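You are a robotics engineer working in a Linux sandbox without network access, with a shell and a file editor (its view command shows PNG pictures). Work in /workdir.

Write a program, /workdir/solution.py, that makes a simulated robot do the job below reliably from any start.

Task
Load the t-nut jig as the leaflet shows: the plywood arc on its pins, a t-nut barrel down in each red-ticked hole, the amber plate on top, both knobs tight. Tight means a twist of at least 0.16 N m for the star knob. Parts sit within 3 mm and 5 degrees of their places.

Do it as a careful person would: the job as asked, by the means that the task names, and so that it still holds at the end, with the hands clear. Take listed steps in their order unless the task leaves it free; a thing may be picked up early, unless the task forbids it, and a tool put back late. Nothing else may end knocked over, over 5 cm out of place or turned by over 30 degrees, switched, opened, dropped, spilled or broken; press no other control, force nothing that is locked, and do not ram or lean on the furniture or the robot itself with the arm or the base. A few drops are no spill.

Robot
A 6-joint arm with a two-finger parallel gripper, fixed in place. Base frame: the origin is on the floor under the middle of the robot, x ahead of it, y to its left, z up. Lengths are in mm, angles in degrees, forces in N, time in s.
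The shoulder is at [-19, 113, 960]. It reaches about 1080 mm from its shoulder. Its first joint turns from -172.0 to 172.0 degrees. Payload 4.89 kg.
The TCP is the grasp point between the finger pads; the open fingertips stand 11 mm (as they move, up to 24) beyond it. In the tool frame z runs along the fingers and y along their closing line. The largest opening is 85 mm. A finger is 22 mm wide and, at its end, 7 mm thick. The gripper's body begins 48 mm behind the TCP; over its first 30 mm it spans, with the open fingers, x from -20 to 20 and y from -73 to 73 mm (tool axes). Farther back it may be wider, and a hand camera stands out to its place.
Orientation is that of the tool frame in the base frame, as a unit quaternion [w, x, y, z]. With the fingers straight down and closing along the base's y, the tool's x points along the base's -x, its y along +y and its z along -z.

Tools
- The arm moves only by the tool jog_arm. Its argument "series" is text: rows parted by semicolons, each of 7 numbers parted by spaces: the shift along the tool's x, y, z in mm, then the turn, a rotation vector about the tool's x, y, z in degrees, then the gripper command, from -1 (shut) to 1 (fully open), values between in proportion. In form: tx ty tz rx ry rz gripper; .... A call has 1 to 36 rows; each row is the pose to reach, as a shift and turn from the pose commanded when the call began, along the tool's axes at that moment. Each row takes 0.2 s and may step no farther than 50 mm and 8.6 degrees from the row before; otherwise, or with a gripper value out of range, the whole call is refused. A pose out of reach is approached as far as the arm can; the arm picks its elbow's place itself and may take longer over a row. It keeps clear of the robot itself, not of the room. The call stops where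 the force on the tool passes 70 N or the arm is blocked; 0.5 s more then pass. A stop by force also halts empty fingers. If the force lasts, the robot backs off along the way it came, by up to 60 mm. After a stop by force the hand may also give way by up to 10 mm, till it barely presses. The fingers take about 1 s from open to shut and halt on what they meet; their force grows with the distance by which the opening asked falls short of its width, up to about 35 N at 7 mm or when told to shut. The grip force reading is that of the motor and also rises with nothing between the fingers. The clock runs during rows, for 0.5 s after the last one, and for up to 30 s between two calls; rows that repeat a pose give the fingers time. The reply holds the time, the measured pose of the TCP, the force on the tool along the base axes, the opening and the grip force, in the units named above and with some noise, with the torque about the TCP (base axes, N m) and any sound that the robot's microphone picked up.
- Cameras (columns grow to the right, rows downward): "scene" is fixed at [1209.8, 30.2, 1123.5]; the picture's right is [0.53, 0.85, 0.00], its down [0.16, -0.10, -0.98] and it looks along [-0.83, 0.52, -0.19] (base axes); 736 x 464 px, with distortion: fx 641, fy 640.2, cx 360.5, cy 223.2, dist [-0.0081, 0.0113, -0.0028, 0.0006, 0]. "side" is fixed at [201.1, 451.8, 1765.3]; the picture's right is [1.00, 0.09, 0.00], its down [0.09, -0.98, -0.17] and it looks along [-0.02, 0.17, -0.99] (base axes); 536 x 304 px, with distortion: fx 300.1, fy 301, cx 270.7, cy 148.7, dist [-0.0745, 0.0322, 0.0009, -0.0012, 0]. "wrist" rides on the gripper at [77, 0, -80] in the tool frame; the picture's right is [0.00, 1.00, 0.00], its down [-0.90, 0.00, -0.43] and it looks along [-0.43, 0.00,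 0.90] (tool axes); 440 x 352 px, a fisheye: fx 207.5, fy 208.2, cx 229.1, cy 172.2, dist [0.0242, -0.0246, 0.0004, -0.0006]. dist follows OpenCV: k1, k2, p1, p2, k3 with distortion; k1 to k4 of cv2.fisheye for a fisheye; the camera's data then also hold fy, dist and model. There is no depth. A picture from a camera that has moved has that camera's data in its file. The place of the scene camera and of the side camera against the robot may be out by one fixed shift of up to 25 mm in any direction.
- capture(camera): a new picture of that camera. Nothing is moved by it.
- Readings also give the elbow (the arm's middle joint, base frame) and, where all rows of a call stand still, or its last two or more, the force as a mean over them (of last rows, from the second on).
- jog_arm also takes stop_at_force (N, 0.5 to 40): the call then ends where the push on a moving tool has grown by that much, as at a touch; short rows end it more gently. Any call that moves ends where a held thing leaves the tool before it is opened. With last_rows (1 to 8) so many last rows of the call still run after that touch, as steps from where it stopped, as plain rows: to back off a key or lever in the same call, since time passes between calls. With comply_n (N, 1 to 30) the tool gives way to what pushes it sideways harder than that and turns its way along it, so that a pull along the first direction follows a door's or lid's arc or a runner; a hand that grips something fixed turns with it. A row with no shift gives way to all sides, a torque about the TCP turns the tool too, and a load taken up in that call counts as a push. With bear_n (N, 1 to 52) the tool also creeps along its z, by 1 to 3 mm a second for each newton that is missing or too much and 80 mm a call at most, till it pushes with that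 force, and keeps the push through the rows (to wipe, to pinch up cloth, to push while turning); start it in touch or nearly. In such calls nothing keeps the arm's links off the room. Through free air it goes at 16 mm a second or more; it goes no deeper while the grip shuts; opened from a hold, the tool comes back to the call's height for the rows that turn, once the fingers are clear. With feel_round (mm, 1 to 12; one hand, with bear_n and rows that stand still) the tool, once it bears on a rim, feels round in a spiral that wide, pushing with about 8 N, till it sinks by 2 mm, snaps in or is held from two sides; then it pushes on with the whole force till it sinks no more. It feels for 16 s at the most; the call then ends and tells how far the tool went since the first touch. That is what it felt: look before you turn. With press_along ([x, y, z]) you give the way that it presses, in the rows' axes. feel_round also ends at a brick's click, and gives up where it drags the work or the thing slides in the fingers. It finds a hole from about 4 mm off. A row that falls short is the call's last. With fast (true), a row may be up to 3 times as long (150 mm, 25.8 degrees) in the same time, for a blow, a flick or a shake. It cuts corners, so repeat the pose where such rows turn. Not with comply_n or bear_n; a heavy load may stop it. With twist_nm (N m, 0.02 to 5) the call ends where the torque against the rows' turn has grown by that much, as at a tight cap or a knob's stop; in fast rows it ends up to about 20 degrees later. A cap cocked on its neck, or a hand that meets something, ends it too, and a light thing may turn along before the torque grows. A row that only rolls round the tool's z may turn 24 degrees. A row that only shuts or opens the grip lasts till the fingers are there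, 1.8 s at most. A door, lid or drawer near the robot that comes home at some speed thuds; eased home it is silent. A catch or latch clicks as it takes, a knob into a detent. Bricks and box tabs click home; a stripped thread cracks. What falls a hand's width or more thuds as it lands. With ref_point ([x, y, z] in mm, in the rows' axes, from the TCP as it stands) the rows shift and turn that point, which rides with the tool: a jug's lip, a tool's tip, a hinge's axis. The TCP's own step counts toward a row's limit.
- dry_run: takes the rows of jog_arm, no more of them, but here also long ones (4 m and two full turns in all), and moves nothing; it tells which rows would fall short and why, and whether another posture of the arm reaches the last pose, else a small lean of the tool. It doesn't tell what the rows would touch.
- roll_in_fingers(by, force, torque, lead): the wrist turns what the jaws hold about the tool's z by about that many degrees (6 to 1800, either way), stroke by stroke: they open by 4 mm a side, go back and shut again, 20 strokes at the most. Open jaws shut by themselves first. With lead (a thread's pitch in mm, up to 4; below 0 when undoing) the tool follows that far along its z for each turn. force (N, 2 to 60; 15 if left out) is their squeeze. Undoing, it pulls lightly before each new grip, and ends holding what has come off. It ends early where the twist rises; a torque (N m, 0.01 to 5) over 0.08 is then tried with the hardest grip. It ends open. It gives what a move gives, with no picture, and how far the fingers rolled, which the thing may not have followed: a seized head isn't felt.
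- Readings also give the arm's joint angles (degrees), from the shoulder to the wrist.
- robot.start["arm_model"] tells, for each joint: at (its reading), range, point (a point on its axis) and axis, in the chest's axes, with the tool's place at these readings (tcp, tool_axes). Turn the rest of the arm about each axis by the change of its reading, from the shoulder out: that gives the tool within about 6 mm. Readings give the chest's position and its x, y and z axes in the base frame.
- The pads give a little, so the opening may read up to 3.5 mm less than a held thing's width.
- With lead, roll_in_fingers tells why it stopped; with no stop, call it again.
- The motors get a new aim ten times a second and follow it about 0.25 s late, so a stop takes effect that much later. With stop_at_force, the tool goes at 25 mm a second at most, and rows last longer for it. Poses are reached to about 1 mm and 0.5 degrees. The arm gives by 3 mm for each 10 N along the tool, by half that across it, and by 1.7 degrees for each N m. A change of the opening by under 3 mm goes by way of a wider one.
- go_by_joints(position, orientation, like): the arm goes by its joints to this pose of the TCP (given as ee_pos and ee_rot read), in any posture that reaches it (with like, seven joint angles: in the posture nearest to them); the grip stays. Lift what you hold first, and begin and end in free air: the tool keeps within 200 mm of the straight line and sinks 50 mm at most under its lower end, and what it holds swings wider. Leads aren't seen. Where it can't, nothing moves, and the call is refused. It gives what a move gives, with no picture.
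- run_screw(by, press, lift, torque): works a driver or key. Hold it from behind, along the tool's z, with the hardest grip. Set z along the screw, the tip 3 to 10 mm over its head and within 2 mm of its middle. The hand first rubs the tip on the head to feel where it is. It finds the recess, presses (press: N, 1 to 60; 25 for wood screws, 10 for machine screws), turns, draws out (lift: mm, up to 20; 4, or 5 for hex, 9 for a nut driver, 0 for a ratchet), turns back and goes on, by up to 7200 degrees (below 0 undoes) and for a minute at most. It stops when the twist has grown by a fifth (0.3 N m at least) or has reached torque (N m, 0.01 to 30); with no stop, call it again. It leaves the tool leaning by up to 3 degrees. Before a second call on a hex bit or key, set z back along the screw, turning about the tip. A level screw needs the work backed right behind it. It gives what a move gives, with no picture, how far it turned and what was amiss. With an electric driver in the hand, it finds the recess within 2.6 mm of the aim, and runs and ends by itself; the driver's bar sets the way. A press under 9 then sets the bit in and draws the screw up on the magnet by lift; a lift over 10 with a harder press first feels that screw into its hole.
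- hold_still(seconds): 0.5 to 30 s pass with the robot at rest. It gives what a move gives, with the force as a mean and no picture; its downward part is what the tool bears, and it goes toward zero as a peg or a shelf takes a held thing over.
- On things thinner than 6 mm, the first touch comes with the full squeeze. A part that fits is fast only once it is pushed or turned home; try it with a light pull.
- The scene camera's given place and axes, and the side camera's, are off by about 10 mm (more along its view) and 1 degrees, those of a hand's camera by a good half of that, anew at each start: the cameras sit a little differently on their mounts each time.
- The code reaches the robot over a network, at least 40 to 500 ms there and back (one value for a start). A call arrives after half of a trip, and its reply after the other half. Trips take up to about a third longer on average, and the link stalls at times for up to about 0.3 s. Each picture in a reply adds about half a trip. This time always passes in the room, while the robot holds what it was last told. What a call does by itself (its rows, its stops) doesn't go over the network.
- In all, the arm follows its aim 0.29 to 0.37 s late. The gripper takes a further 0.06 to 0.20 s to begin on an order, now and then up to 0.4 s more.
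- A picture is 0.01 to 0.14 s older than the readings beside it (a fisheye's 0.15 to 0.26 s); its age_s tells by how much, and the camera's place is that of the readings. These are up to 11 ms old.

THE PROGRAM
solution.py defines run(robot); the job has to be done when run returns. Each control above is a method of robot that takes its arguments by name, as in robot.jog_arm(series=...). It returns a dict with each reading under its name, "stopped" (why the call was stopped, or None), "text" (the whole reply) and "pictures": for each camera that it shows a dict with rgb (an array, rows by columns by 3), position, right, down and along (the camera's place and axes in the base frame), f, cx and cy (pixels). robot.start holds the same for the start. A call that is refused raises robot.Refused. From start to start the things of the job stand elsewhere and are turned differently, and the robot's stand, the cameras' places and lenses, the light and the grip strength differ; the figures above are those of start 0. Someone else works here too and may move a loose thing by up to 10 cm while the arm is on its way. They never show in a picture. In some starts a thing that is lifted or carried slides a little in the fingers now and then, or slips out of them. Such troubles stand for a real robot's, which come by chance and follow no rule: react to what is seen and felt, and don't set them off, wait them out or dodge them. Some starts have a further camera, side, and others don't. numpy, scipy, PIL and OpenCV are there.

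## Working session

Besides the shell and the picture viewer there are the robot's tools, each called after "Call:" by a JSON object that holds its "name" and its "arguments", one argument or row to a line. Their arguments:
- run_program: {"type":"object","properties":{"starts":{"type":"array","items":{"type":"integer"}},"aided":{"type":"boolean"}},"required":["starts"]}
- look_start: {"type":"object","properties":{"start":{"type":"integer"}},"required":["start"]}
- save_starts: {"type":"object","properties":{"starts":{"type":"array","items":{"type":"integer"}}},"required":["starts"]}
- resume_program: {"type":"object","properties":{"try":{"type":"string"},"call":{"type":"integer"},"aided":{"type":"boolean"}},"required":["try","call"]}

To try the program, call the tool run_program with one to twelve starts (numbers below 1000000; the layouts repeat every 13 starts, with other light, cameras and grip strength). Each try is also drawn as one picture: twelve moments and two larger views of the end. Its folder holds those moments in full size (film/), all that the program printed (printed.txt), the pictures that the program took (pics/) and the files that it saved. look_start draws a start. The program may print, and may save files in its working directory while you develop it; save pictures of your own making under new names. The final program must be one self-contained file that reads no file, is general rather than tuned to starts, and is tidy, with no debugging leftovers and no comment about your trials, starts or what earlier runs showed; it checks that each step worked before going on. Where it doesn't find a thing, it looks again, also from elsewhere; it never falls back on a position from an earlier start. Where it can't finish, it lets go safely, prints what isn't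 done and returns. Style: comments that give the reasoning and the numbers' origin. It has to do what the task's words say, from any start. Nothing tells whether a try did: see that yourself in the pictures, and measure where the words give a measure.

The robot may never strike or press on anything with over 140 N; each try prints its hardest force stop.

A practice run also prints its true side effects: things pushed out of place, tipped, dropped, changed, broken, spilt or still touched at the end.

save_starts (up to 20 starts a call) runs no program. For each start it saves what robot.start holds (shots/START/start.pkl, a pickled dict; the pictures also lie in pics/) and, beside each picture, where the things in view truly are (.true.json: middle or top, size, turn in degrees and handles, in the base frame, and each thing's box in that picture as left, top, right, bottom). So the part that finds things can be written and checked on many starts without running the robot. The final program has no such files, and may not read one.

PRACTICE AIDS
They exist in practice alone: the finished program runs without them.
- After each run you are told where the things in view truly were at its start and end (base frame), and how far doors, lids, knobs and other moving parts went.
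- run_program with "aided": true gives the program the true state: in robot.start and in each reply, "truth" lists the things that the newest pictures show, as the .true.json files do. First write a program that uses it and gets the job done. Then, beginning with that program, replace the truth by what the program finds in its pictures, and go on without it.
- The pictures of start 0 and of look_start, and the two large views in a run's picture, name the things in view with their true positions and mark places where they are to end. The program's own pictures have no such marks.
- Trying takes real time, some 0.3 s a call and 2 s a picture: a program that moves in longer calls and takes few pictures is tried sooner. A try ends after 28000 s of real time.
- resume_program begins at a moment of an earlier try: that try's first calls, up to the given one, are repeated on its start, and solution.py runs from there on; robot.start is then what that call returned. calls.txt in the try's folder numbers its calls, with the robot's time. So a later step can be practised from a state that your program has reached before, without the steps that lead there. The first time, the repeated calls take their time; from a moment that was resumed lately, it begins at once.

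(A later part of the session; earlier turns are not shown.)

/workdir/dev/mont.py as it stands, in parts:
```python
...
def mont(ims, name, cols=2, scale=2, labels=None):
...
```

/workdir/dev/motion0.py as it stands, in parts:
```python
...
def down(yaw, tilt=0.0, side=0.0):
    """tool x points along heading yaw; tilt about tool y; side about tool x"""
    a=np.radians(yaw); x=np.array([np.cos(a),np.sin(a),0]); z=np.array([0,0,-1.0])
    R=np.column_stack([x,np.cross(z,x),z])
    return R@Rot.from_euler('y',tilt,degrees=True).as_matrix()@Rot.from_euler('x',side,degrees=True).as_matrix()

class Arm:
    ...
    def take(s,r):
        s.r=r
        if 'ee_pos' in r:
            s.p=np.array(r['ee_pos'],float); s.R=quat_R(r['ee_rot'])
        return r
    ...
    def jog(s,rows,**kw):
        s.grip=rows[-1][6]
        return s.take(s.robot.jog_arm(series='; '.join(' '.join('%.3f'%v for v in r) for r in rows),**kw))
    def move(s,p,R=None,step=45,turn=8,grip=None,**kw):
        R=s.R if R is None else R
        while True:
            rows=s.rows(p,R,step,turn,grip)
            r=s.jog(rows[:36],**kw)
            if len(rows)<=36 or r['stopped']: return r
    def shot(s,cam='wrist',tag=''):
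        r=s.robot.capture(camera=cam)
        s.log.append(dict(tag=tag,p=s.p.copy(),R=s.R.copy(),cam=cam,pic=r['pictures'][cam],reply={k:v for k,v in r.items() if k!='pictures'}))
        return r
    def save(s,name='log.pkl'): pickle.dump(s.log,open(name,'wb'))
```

View /workdir/v/a.png

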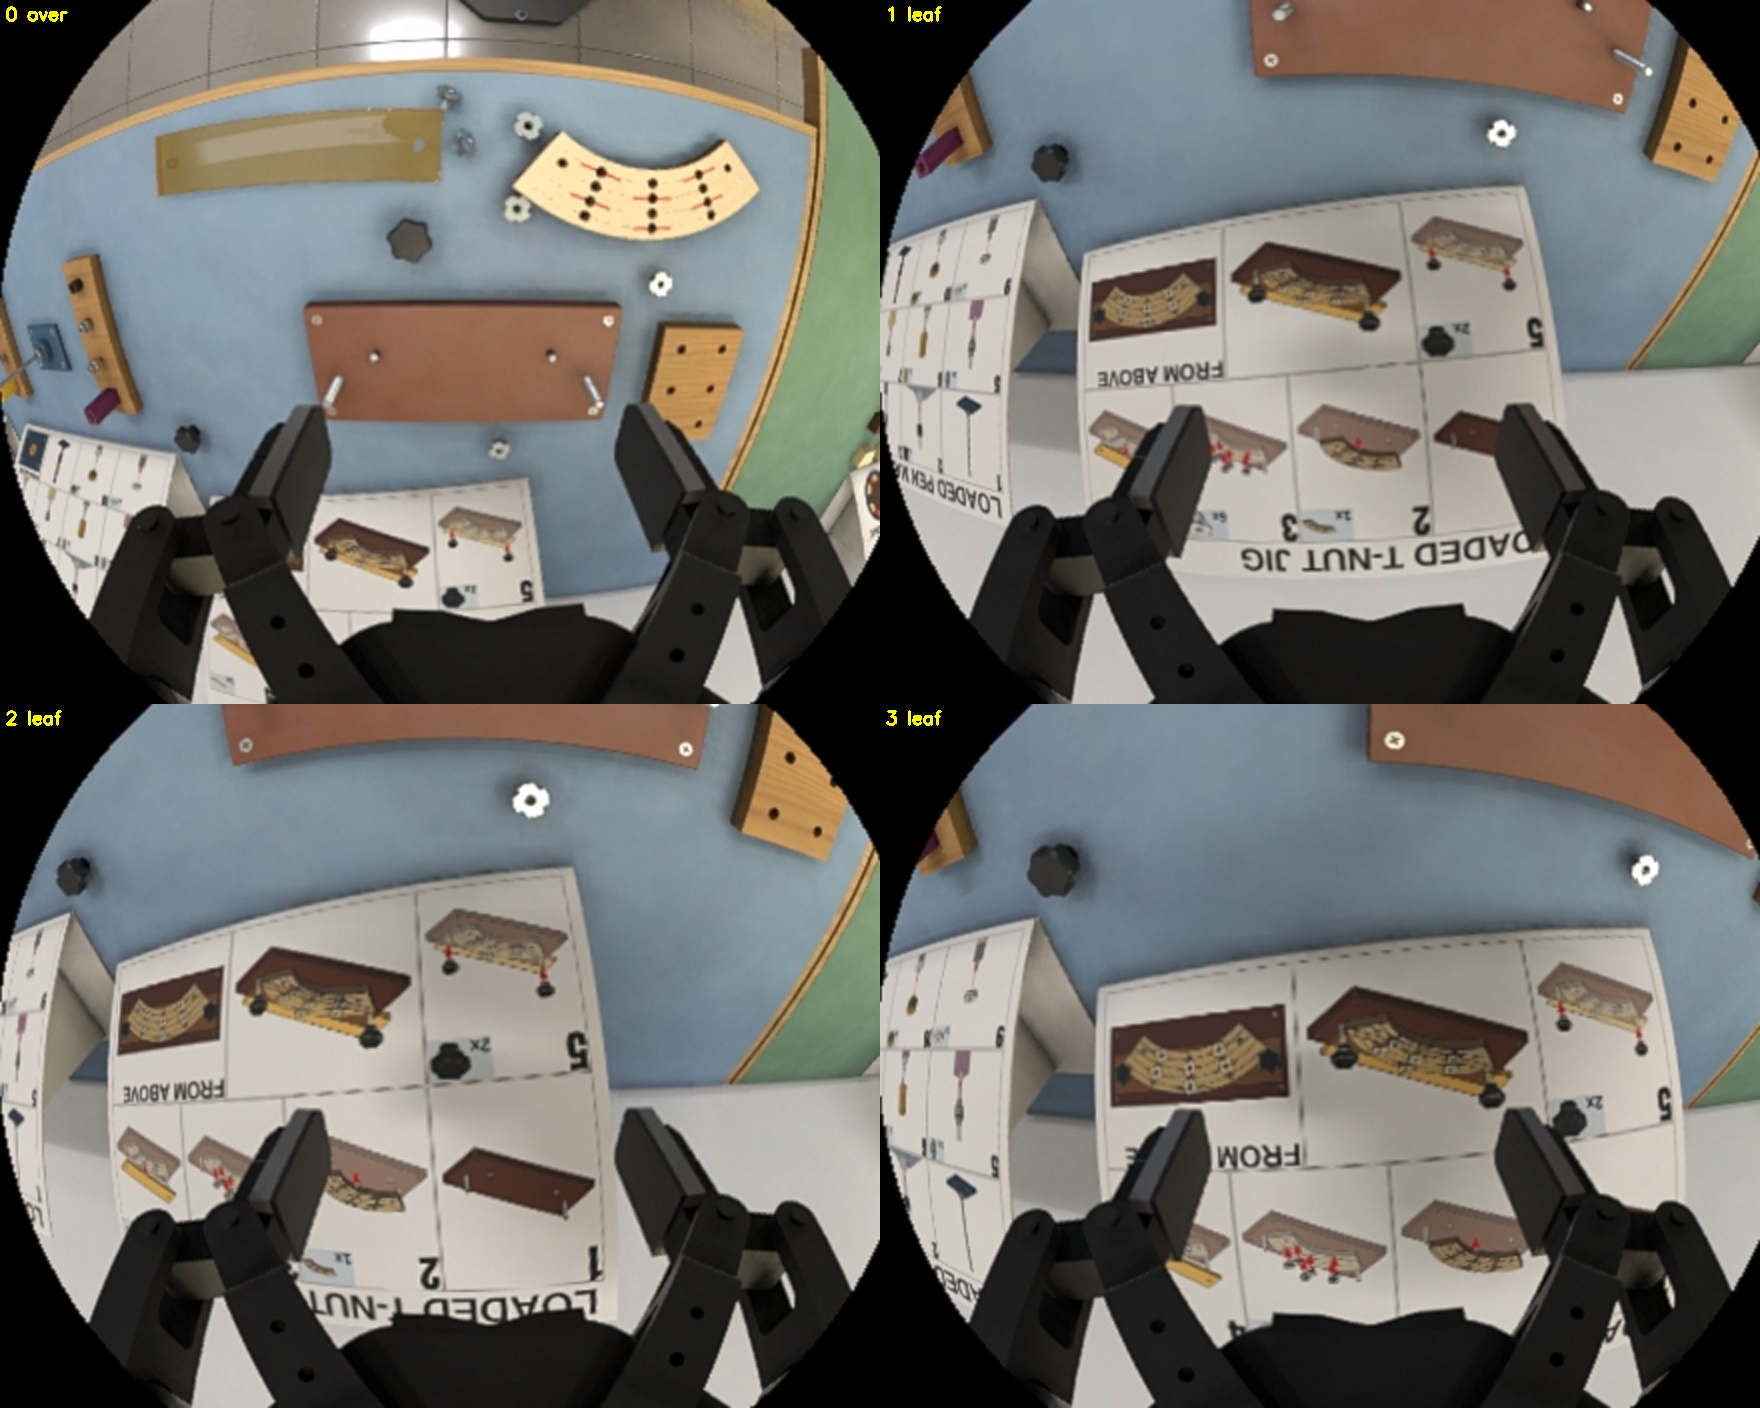

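View /workdir/v/b.png

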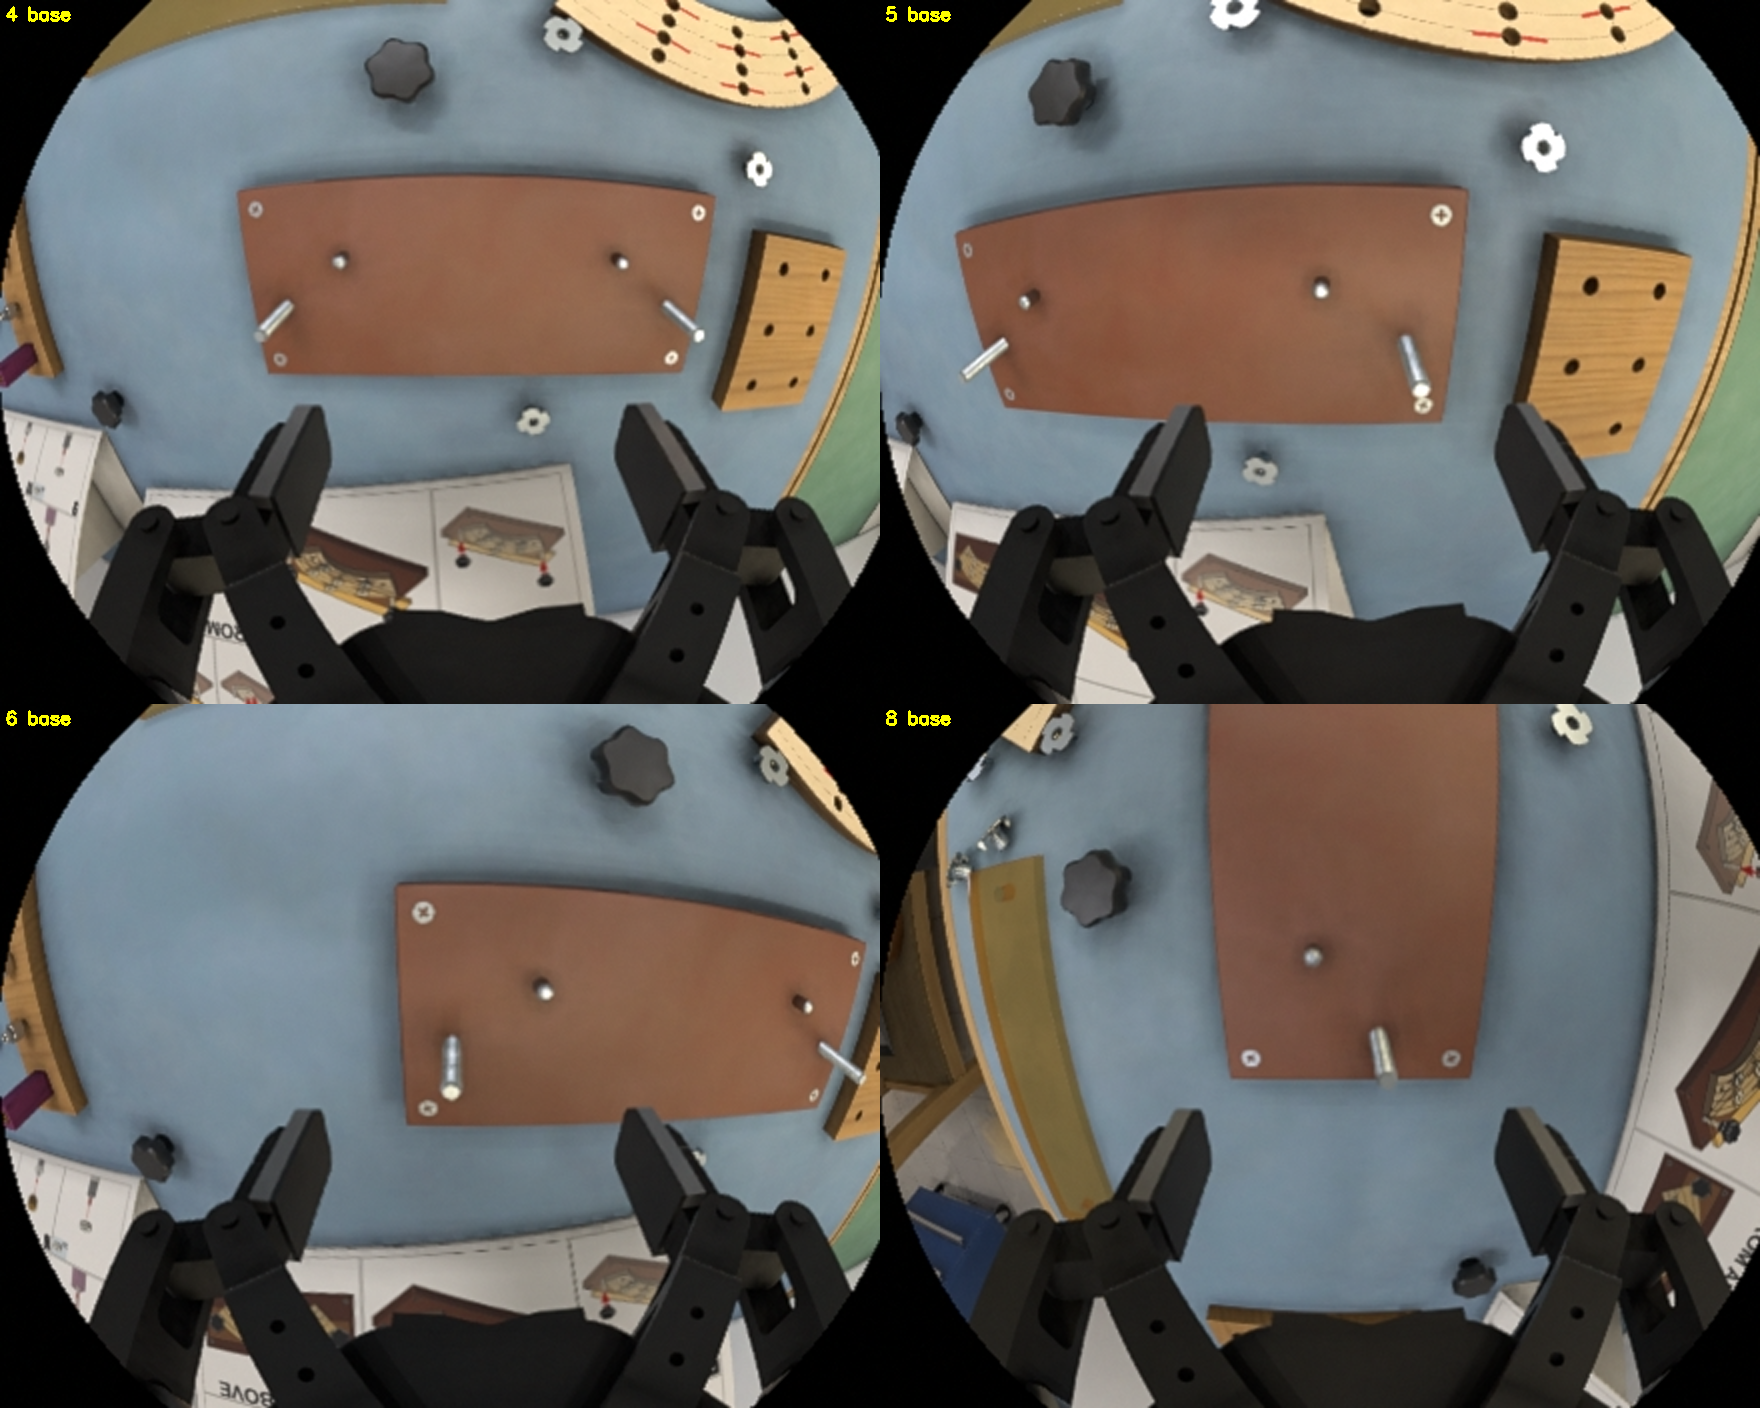

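View /workdir/v/c.png

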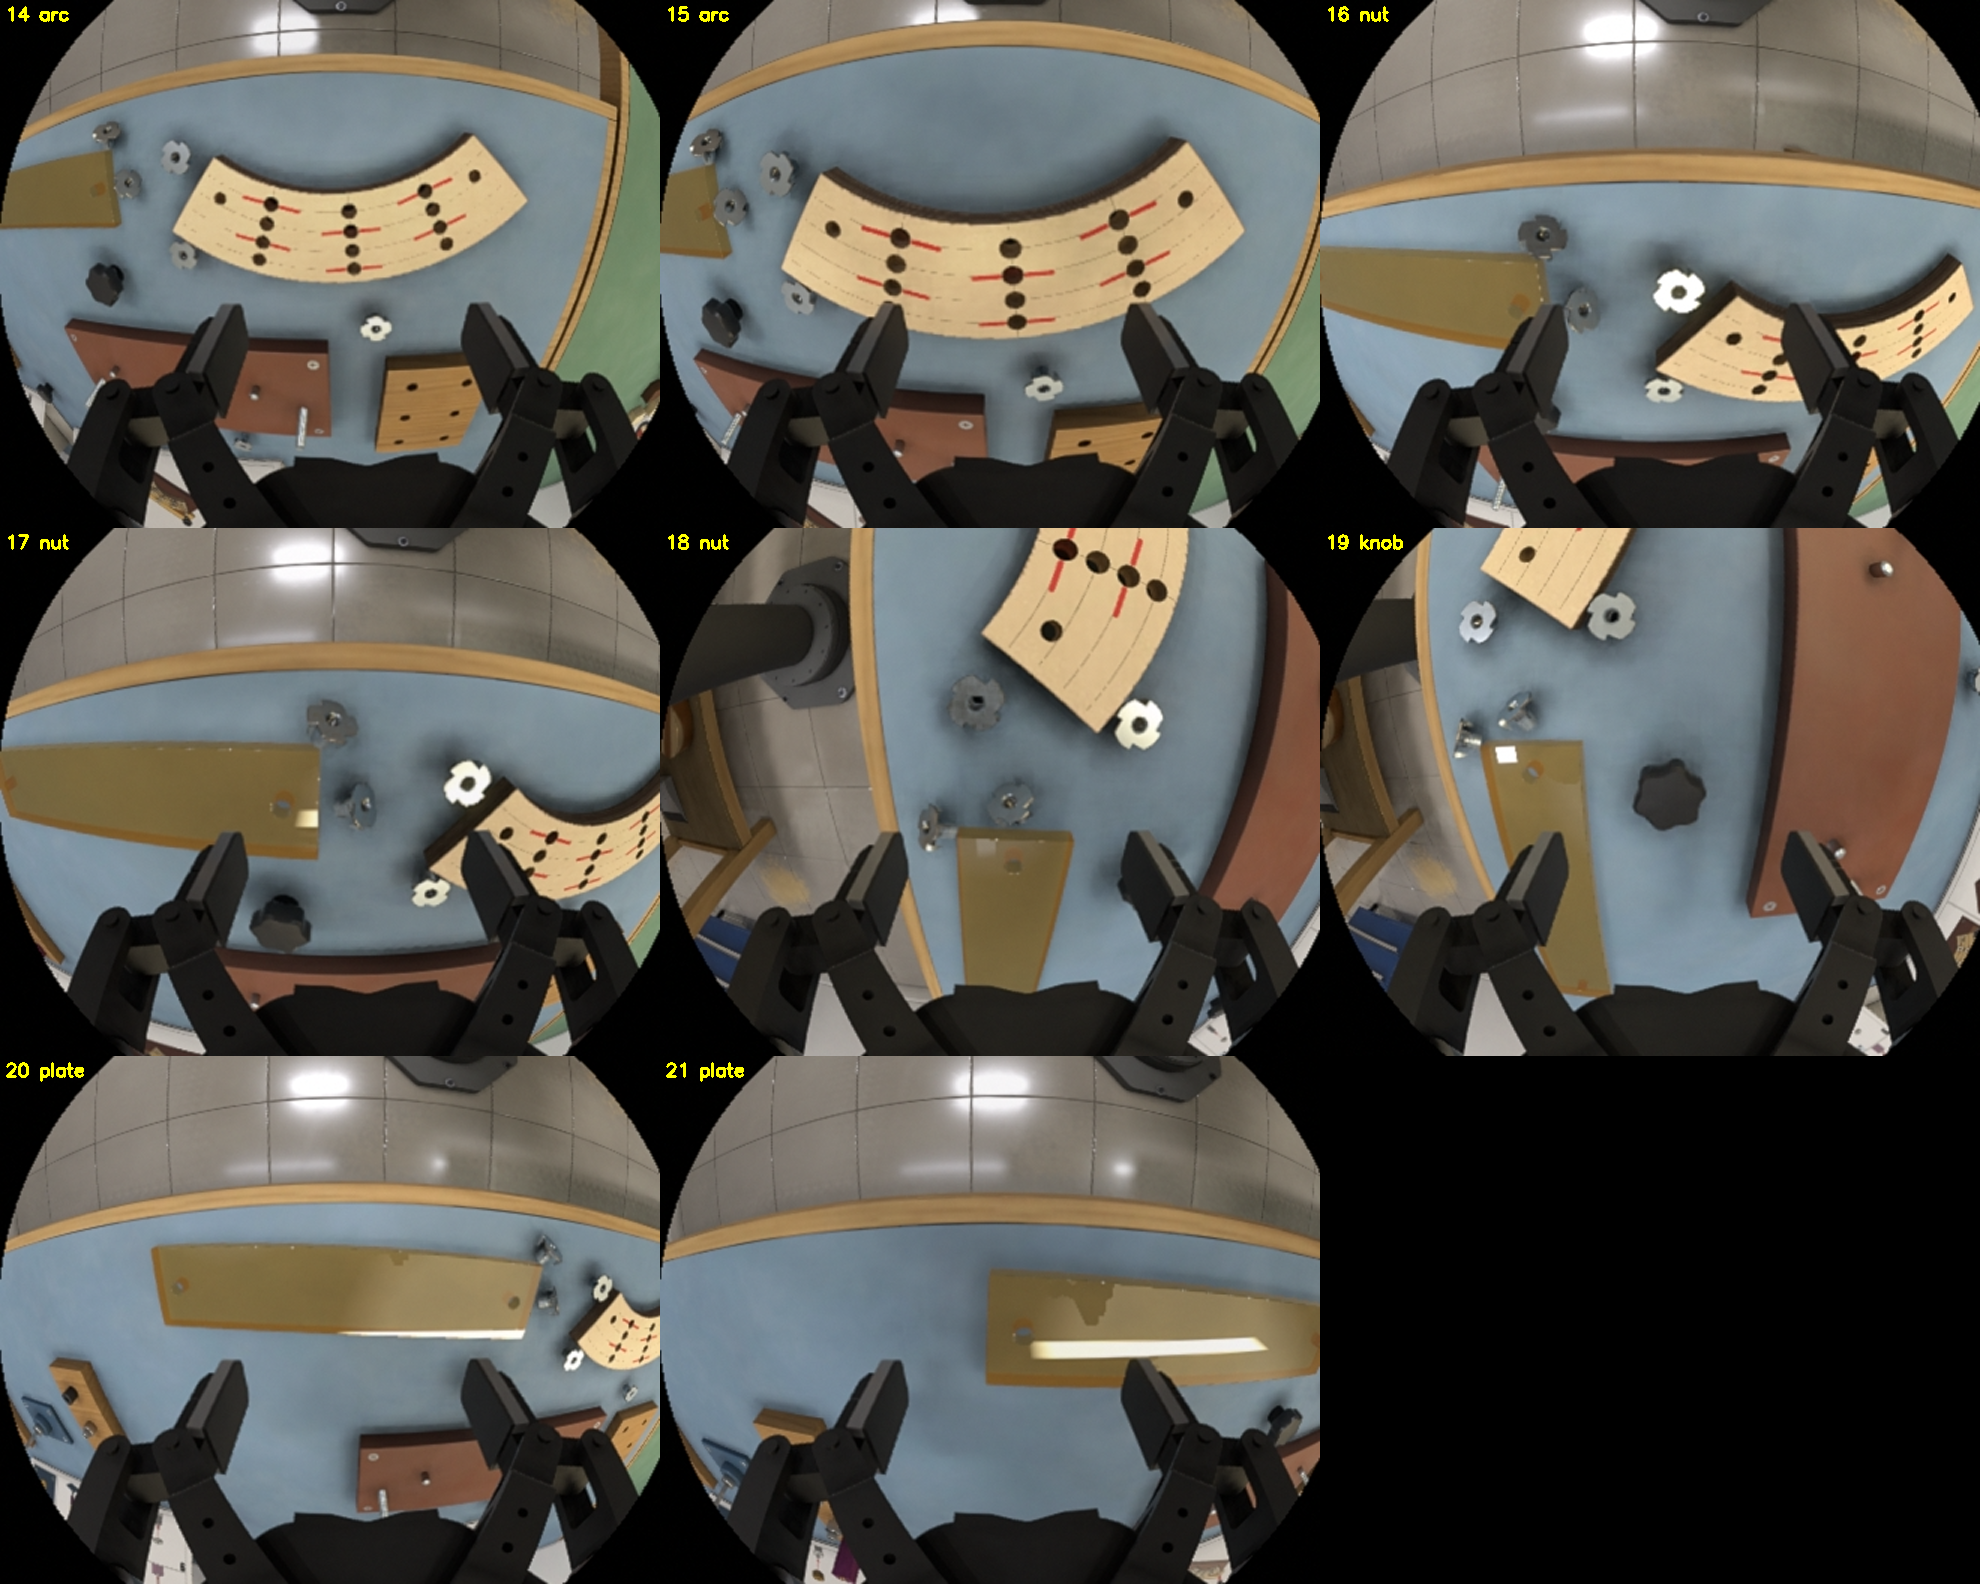

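```bash
cd /workdir; cat > dev/vis0.py <<'E'
import numpy as np, cv2, pickle
from scipy.spatial.transform import Rotation as Rot
class View:
    def __init__(s,pic,corr=np.zeros(6)):
        s.rgb=pic['rgb']; s.pic=pic
        s.C0=np.array(pic['position'],float)
        A=np.column_stack([pic['right'],pic['down'],pic['along']]).astype(float)
        u,_,vt=np.linalg.svd(A); s.A0=u@vt
        s.f=np.array([pic['f'],pic.get('fy',pic['f'])]); s.c=np.array([pic['cx'],pic['cy']]); s.k=np.array(pic.get('dist',[0]*5),float)
        s.fish=pic.get('model')=='fisheye'; s.set(corr)
    def set(s,corr):
        s.C=s.C0+s.A0@corr[:3]; s.A=s.A0@Rot.from_rotvec(np.radians(corr[3:6])).as_matrix(); return s
    def project(s,P):
        q=(np.asarray(P,float)-s.C)@s.A
        if s.fish:
            r=np.hypot(q[...,0],q[...,1])+1e-9; t=np.arctan2(r,q[...,2]); t2=t*t; k=s.k
            d=t*(1+t2*(k[0]+t2*(k[1]+t2*(k[2]+t2*k[3]))))
            return q[...,:2]*(d/r)[...,None]*s.f+s.c
        x=q[...,0]/q[...,2]; y=q[...,1]/q[...,2]; r2=x*x+y*y; k=s.k
        g=1+r2*(k[0]+r2*(k[1]+r2*k[4]))
        return np.stack([x*g+2*k[2]*x*y+k[3]*(r2+2*x*x),y*g+k[2]*(r2+2*y*y)+2*k[3]*x*y],-1)*s.f+s.c
    def ray(s,px):
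        m=(np.asarray(px,float)-s.c)/s.f; d=np.hypot(m[...,0],m[...,1])+1e-9; t=d.copy(); k=s.k
        for _ in range(12):
            t2=t*t; t=d/(1+t2*(k[0]+t2*(k[1]+t2*(k[2]+t2*k[3]))))
        q=np.concatenate([m*(np.sin(t)/d)[...,None],np.cos(t)[...,None]],-1)
        return q@s.A.T
    def on(s,px,z):
        r=s.ray(px); return s.C+r*((z-s.C[2])/r[...,2])[...,None]
    def ortho(s,cx,cy,z,w,h,res,yaw=0,interp=cv2.INTER_CUBIC):
        u=(np.arange(int(w/res))+.5)*res-w/2; v=h/2-(np.arange(int(h/res))+.5)*res
        U,V=np.meshgrid(u,v); c,sn=np.cos(np.radians(yaw)),np.sin(np.radians(yaw))
        P=np.stack([cx+c*U-sn*V,cy+sn*U+c*V,U*0+z],-1); px=s.project(P).astype(np.float32)
        return cv2.remap(s.rgb,px[...,0],px[...,1],interp),P
E
cat > /tmp/c.py <<'E'
import sys; sys.path.insert(0,'dev')
from vis0 import *; from mont import mont
L=pickle.load(open('runs/004_start0/log.pkl','rb'))
print(L[0]['reply']['taken'], L[0]['reply']['text'])
print([t for t in L[0]['reply']['truth']] if isinstance(L[0]['reply']['truth'],list) else L[0]['reply']['truth'])
for l in L[:8]:
    v=View(l['pic']); print((l['R'].T@(v.C-l['p'])).round(2), Rot.from_matrix(l['R'].T@v.A).as_rotvec(degrees=True).round(2), l['pic']['age_s'])
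ims=[View(L[i]['pic']).ortho(150,770,758,320,160,0.4)[0][:,:,::-1] for i in (4,5,6,9)]
ims+=[View(L[i]['pic']).ortho(0,600,755,320,160,0.4)[0][:,:,::-1] for i in (13,14)]
mont(ims,'v/a.png',2,1)
E
python3 /tmp/c.py
```

```text
 taken
[{'name': 'drilled plywood arc', 'centre': [-5.0, 595.0, 747.0], 'size': [235.0, 90.0, 15.0], 'yaw': 5.0, 'tilt': 0, 'foot_top_z': [740.0, 755.0]}, {'name': 'long t-nut', 'centre': [152.0, 571.0, 747.0], 'size': [22.0, 22.0, 15.0], 'yaw': 85.0, 'tilt': 63, 'foot_top_z': [730.0, 764.0]}, {'name': 'long t-nut', 'centre': [102.0, 555.0, 748.0], 'size': [22.0, 22.0, 15.0], 'yaw': 55.0, 'tilt': 0, 'foot_top_z': [740.0, 755.0]}, {'name': 'long t-nut', 'centre': [108.0, 621.0, 748.0], 'size': [22.0, 22.0, 15.0], 'yaw': 160.0, 'tilt': 0, 'foot_top_z': [740.0, 755.0]}, {'name': 'long t-nut', 'centre': [164.0, 535.0, 747.0], 'size': [22.0, 22.0, 15.0], 'yaw': 126.0, 'tilt': 62, 'foot_top_z': [729.0, 764.0]}, {'name': 'long t-nut', 'centre': [-25.0, 679.0, 748.0], 'size': [22.0, 22.0, 15.0], 'yaw': 130.0, 'tilt': 0, 'foot_top_z': [740.0, 755.0]}, {'name': 'long t-nut', 'centre': [112.0, 859.0, 748.0], 'size': [22.0, 22.0, 15.0], 'yaw': -41.0, 'tilt': 0, 'foot_top_z': [740.0, 755.0]}, {'name': 'amber pressure plate', 'centre': [301.0, 565.0, 745.0], 'size': [266.0, 58.0, 10.0], 'yaw': 177.0, 'tilt': 0, 'foot_top_z': [740.0, 750.0]}, {'name': 'star knob', 'centre': [475.0, 862.0, 753.0], 'size': [35.0, 35.0, 26.0], 'yaw': -97.0, 'tilt': 0, 'foot_top_z': [740.0, 766.0]}, {'name': 'star knob', 'centre': [192.0, 645.0, 753.0], 'size': [35.0, 35.0, 26.0], 'yaw': 15.0, 'tilt': 0, 'foot_top_z': [740.0, 766.0]}, {'name': 't-nut board', 'centre': [-85.0, 788.0, 749.0], 'size': [96.0, 136.0, 18.0], 'yaw': 0.0, 'tilt': 0, 'foot_top_z': [740.0, 758.0]}, {'name': 'leaflet',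 'centre': [269.0, 1035.0, 873.0], 'size': [420.0, 193.0, 265.0], 'yaw': 9.0, 'tilt': 0, 'foot_top_z': [740.0, 1005.0]}]
[ 77.45  -0.63 -79.56] [-20.14 -19.99  88.32] 0.2
[ 77.38  -0.37 -79.82] [-20.13 -20.14  88.29] 0.21
[ 77.41  -0.25 -79.62] [-20.05 -19.88  88.45] 0.206
[ 77.19  -0.19 -80.04] [-20.   -19.92  88.35] 0.212
[ 77.27  -0.82 -79.62] [-20.01 -19.86  88.27] 0.189
[ 77.39  -0.83 -79.61] [-20.15 -19.85  88.28] 0.194
[ 76.89  -0.23 -79.61] [-20.04 -19.9   88.39] 0.188
[ 76.59  -0.53 -79.72] [-20.   -19.87  88.3 ] 0.192
```

View /workdir/v/a.png

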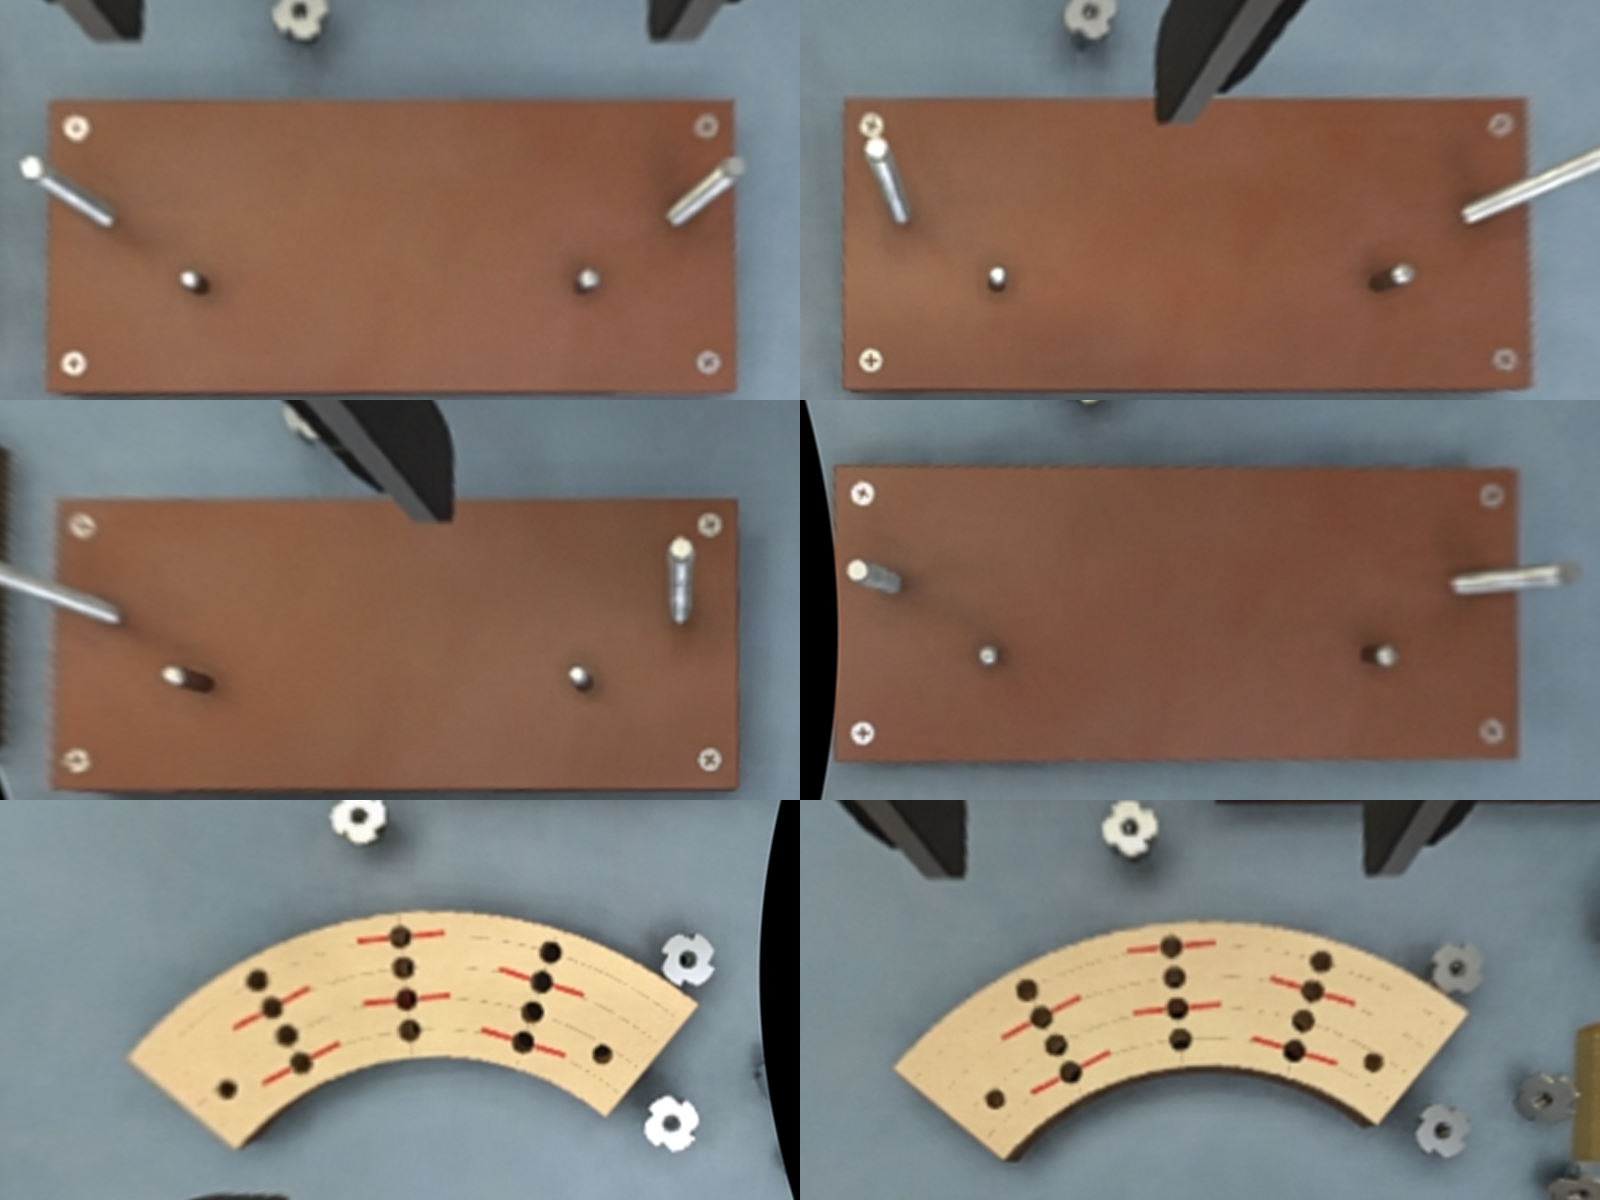

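```bash
cd /workdir; cat > /tmp/c.py <<'E'
import sys; sys.path.insert(0,'dev')
from vis0 import *; from mont import mont
from scipy.optimize import least_squares
from scipy import ndimage as ndi
np.set_printoptions(suppress=True,linewidth=150)
L=pickle.load(open('runs/004_start0/log.pkl','rb'))
V=[View(l['pic']) for l in L]
def px2w(u,v,cx,cy): return [cx-160+u*.4,cy+80-v*.4]
pts=[px2w(u,v,150,770)+[758] for u,v in [(76,127),(707,126),(74,362),(708,362)]]
pts+=[px2w(u-800,v-800,0,600)+[755] for u,v in [(1027,989),(1042,1017),(1056,1045),(1071,1072),(1171,946),(1174,977),(1177,1008),(1180,1039),(1321,961),(1312,990),(1303,1020),(1294,1050),(995,1099),(1373,1062)]]
pts=np.array(pts); corr=np.zeros(6)
def find(v,p,kind,win):
    px=v.project(p)
    if not(8<px[0]<432 and 8<px[1]<344) or np.hypot(*(px-v.c))>205: return None
    d=p-v.C
    if -d[2]/np.linalg.norm(d)<0.6: return None
    im,P=v.ortho(p[0],p[1],p[2],2*win+14,2*win+14,0.25); im=im.astype(float)
    if kind==0:
        g=im[...,2]/ (im[...,0]+1); bg=np.median(g); m=ndi.binary_fill_holes(ndi.binary_closing(ndi.gaussian_filter(im[...,2],1)>np.median(im[...,2])+0.45*(np.percentile(im[...,2][20:-20,20:-20],97)-np.median(im[...,2])),iterations=3))
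    else:
        g=im[...,0]; m=g<(np.percentile(g,70)+np.percentile(g,3))/2
    lab,n=ndi.label(m); best=None
    for k in range(1,n+1):
        a=(lab==k).sum()/16
        if not 35<a<95: continue
        q=P[lab==k]; c=q.mean(0); ev=np.linalg.eigvalsh(np.cov(q[:,:2].T))
        if ev[1]/ev[0]>1.35: continue
        dd=np.linalg.norm(c-p)
        if dd<win and (best is None or dd<best[0]): best=(dd,c,a)
    return best
use=[4,5,6,14,15]
for it in range(5):
    obs=[]
    for i in use:
        V[i].set(corr)
        for j,p in enumerate(pts):
            b=find(V[i],p,int(j>3),5.5 if j>3 else 9)
            if b: obs.append((i,j,V[i].project(b[1]),b[2]))
    def res(x):
        P=x[6:].reshape(-1,3); out=[]
        for i in use: V[i].set(x[:6])
        for i,j,px,a in obs: out+=list(V[i].project(P[j])-px)
        return np.r_[out,x[:3]/5*.2,x[3:6]/.6*.2,(P-pts).ravel()*.003]
    r=least_squares(res,np.r_[corr,pts.ravel()],loss='soft_l1',f_scale=.3); corr=r.x[:6]; pts=r.x[6:].reshape(-1,3)
    e=r.fun[:2*len(obs)].reshape(-1,2)
    print(len(obs),corr.round(2),np.sqrt((e**2).mean()),np.median(np.abs(e)))
    use=[4,5,6,7,11,14,15,16,17,0] if it==0 else [0]+list(range(4,22))
for i in use:
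    m=[k for k,o in enumerate(obs) if o[0]==i]
    if m: print(i,len(m),e[m].mean(0).round(2),e[m].std(0).round(2))
for j,p in enumerate(pts): print(j,p.round(2),np.round(2*np.sqrt(np.median([o[3] for o in obs if o[1]==j])/np.pi),2))
pickle.dump((corr,pts),open('dev/c0.pkl','wb'))
E
python3 /tmp/c.py
```

```text
43 [-0.21 -1.49  5.88 -1.03  0.43  0.09] 0.08889068233696708 0.04600665141181537
82 [-5.04  0.3   8.4  -0.98  0.22  0.08] 0.12114417639566241 0.0684896201764218
134 [-4.68  0.94  6.84 -0.98  0.12  0.07] 0.14281099402617084 0.08636128480986827
135 [-4.68  1.03  6.67 -0.98  0.12  0.07] 0.14313221831640527 0.08905649437541285
135 [-4.68  1.09  6.55 -0.97  0.12  0.07] 0.14287289480757498 0.09207197311606308
0 16 [0.02 0.07] [0.11 0.09]
4 10 [0.14 0.07] [0.05 0.1 ]
5 3 [-0.2  -0.19] [0.04 0.07]
6 2 [ 0.18 -0.24] [0.05 0.09]
7 2 [ 0.05 -0.07] [0.02 0.03]
8 2 [-0.06  0.22] [0.01 0.02]
9 9 [0.02 0.03] [0.14 0.04]
10 15 [-0.07  0.04] [0.1  0.08]
11 15 [-0.1   0.08] [0.07 0.06]
12 5 [ 0.03 -0.2 ] [0.14 0.04]
13 15 [ 0.07 -0.02] [0.03 0.05]
14 15 [0.27 0.06] [0.11 0.04]
15 13 [-0.21 -0.04] [0.09 0.05]
16 3 [-0.23 -0.14] [0.07 0.05]
17 3 [-0.14 -0.08] [0.07 0.04]
18 5 [ 0.05 -0.15] [0.04 0.06]
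19 2 [-0.07 -0.31] [0.08 0.02]
0 [ 22.23 808.62 751.31] 9.58
1 [278.07 808.73 751.32] 9.13
2 [ 22.34 712.63 751.48] 9.41
3 [278.16 712.75 751.38] 9.3
4 [-66.3  611.81 748.28] 8.67
5 [-60.33 600.68 748.29] 8.57
6 [-54.31 589.39 748.25] 8.63
7 [-48.44 578.19 748.19] 8.74
8 [ -7.59 629.51 748.25] 8.83
9 [ -6.35 616.96 748.25] 8.85
10 [ -5.15 604.19 748.22] 8.84
11 [ -3.93 591.57 748.18] 8.83
12 [ 53.45 623.29 748.22] 8.69
13 [ 49.77 611.28 748.2 ] 8.77
14 [ 46.03 599.1  748.2 ] 8.68
15 [ 42.3  586.96 748.18] 8.83
16 [-78.82 567.35 748.51] 7.71
17 [ 74.32 582.23 748.24] 7.78
```

```bash
cd /workdir; cat dev/motion0.py > solution.py; cat >> solution.py <<'E'

def run(robot):
    np.set_printoptions(suppress=True,linewidth=150,precision=2)
    a=Arm(robot)
    def pose(tag):
        print(tag,a.p,Rot.from_matrix(down(-90).T@a.R).as_rotvec(degrees=True),a.r['contact_force'],a.r['gripper_width'],a.r['finger_force'],a.r['t'],a.r['stopped'])
    a.move([400,700,900],down(-90)); a.move([400,700,800],down(-90)); pose('arrive')
    for k in range(3): a.take(robot.hold_still(seconds=0.5)); pose('hold')
    for k in range(3): a.jog([[0,0,0,0,0,0,1]]); pose('zero')
    for k in range(4): a.jog([[0.3,0,0,0,0,0,1]]*2); pose('x+.3')
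    for k in range(4): a.jog([[-0.3,0,0,0,0,0,1]]*2); pose('x-.3')
    for k in range(3): a.jog([[0,0,5,0,0,0,1]]*2); pose('z+5')
    for k in range(3): a.jog([[0,0,-5,0,0,0,1]]*2); pose('z-5')
    for k in range(3): a.jog([[0,20,0,0,0,0,1]]*2); pose('y+20')
    for k in range(3): a.jog([[0,-20,0,0,0,0,1]]*2); pose('y-20')
    for k in range(4):
        a.move([400,700,800],down(-90)); pose('servo')
    for g in (1,0.6,0.3,0,-0.3,-0.5,-1):
        a.move([400,700,775],down(-90),grip=g); a.jog([[0,0,0,0,0,0,g]]); pose('grip %.1f'%g); a.shot(tag='g%.1f'%g)
        r=a.move([400,700,740],down(-90),step=1.0,stop_at_force=3); pose('touch')
        a.take(robot.hold_still(seconds=0.5)); pose('hold')
        a.move([400,700,775],down(-90))
    print(r['text'])
    a.save()
E
```

```text
(no output)
```

Call:
{"name": "run_program", "arguments": {
  "starts": [0]
}}

```text
start 0: the program ran to its end; ended at 112 s after 74 calls; force stops 0; side effects: none; picture: runs/005_start0/film.png
truly, at the start (base frame, mm): drilled plywood arc middle [-5.0, 595.0, 747.0], turned 5.0 degrees; long t-nut middle [152.0, 571.0, 747.0], turned 85.0 degrees; long t-nut middle [102.0, 555.0, 748.0], turned 55.0 degrees; long t-nut middle [108.0, 621.0, 748.0], turned 160.0 degrees; long t-nut middle [164.0, 535.0, 747.0], turned 126.0 degrees; long t-nut middle [-25.0, 679.0, 748.0], turned 130.0 degrees; long t-nut middle [112.0, 859.0, 748.0], turned -41.0 degrees; amber pressure plate middle [301.0, 565.0, 745.0], turned 177.0 degrees; star knob middle [475.0, 862.0, 753.0], turned -97.0 degrees; star knob middle [192.0, 645.0, 753.0], turned 15.0 degrees; black spacer middle [580.0, 661.0, 765.0], turned 0.0 degrees
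truly, at the end (base frame, mm): drilled plywood arc middle [-5.0, 595.0, 747.0], turned 5.0 degrees; long t-nut middle [152.0, 571.0, 747.0], turned 85.0 degrees; long t-nut middle [102.0, 555.0, 748.0], turned 55.0 degrees; long t-nut middle [108.0, 621.0, 748.0], turned 160.0 degrees; long t-nut middle [164.0, 535.0, 747.0], turned 126.0 degrees; long t-nut middle [-25.0, 679.0, 748.0], turned 130.0 degrees; long t-nut middle [112.0, 859.0, 748.0], turned -41.0 degrees; amber pressure plate middle [301.0, 565.0, 745.0], turned 177.0 degrees; star knob middle [475.0, 862.0, 753.0], turned -97.0 degrees; star knob middle [192.0, 645.0, 753.0], turned 15.0 degrees; end bushing middle [580.0, 709.0, 767.0], turned 0.0 degrees; black spacer middle [580.0, 661.0, 765.0], turned 0.0 degrees; left peg board middle [580.0, 733.0, 760.0], turned 0.0 degrees; middle bushing middle [580.0, 757.0, 770.0], turned 0.0 degrees; purple pen blank middle [580.0, 805.0, 784.0], turned 0.0 degrees; leaflet middle [269.0, 1035.0, 873.0], turned 9.0 degrees
  -0.16 -0.08] [-0.1, 0.0, -0.5] 55.3 0.1 67.0 None
touch [400.  700.2 760. ] [ 0.    0.   -0.08] [-0.3, 0.9, 0.3] 55.3 0.0 72.0 stopped in row 19: the force on the tool changed by as much as was asked; the commanded pose now lies on the row's line, as far along as the tool got
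hold [400.  700.2 760. ] [ 0.   -0.16 -0.08] [0.5, 0.8, -0.1] 55.3 0.0 73.2 None
grip 0.0 [400.1 700.6 775.8] [-0.32  0.32 -0.16] [0.2, -0.4, 0.0] 42.5 0.1 77.1 None
touch [399.3 700.9 762.2] [-0.24  0.41 -0.16] [0.1, 0.2, -0.4] 42.5 0.7 81.6 stopped in row 17: the force on the tool changed by as much as was asked; the commanded pose now lies on the row's line, as far along as the tool got
hold [399.4 700.9 762.2] [-0.32  0.32 -0.16] [0.5, 0.1, -0.6] 42.5 0.0 82.8 None
grip -0.3 [399.8 699.6 774.8] [ 0.   -0.16 -0.08] [-0.4, -0.9, -0.5] 30.7 0.1 86.8 None
touch [400.7 699.2 763.8] [0.32 0.16 0.32] [-0.1, -0.7, 1.1] 30.7 0.4 91.0 stopped in row 15: the force on the tool changed by as much as was asked; the commanded pose now lies on the row's line, as far along as the tool got
hold [400.7 699.2 763.8] [0.32 0.16 0.32] [-0.2, -0.6, 0.0] 30.7 0.1 92.2 None
grip -0.5 [400.4 700.4 775.2] [-0.08 -0.08 -0.16] [0.7, 0.4, -0.6] 21.1 0.1 96.2 None
touch [400.2 700.1 764. ] [0.24 0.08 0.24] [-0.2, 0.9, 0.9] 21.1 0.0 100.3 stopped in row 15: the force on the tool changed by as much as was asked; the commanded pose now lies on the row's line, as far along as the tool got
hold [400.2 700.1 764. ] [0.24 0.08 0.24] [0.1, 0.1, -0.6] 21.1 0.1 101.5 None
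grip -1.0 [400.2 700.  775.5] [0.24 0.08 0.16] [-0.2, -0.3, 0.4] 0.0 25.1 105.5 None
touch [399.8 699.9 763.9] [0.24 0.08 0.16] [-0.6, 0.1, 0.4] 0.0 24.8 109.4 stopped in row 14: the force on the tool changed by as much as was asked; the commanded pose now lies on the row's line, as far along as the tool got
hold [399.  700.2 764.1] [0.24 0.08 0.16] [-0.6, -0.5, -0.4] 0.0 25.7 110.7 None
t: 109.4
ee_pos: [399.8, 699.9, 763.9]
ee_rot: [0.001, -0.706, 0.708, -0.002]
contact_force: [-0.6, 0.1, 0.4]
ft_torque: [0.02, -0.02, 0.04]
gripper_width: 0.0
finger_force: 24.8
joint angles: [54.2, 52.5, 0.0, 70.4, 122.9, 90.2, -35.6]
elbow: [250.8, 278.8, 1219.9]
joints allow a turn about the tool's z of: [210.0, -140.0]
chest position: [0.1, 0.0, 960.0]
chest axes: [[1.0, 0.0, 0.0], [0.0, 1.0, 0.0], [0.0, 0.0, 1.0]]
stopped in row 14: the force on the tool changed by as much as was asked; the commanded pose now lies on the row's line, as far along as the tool got
```

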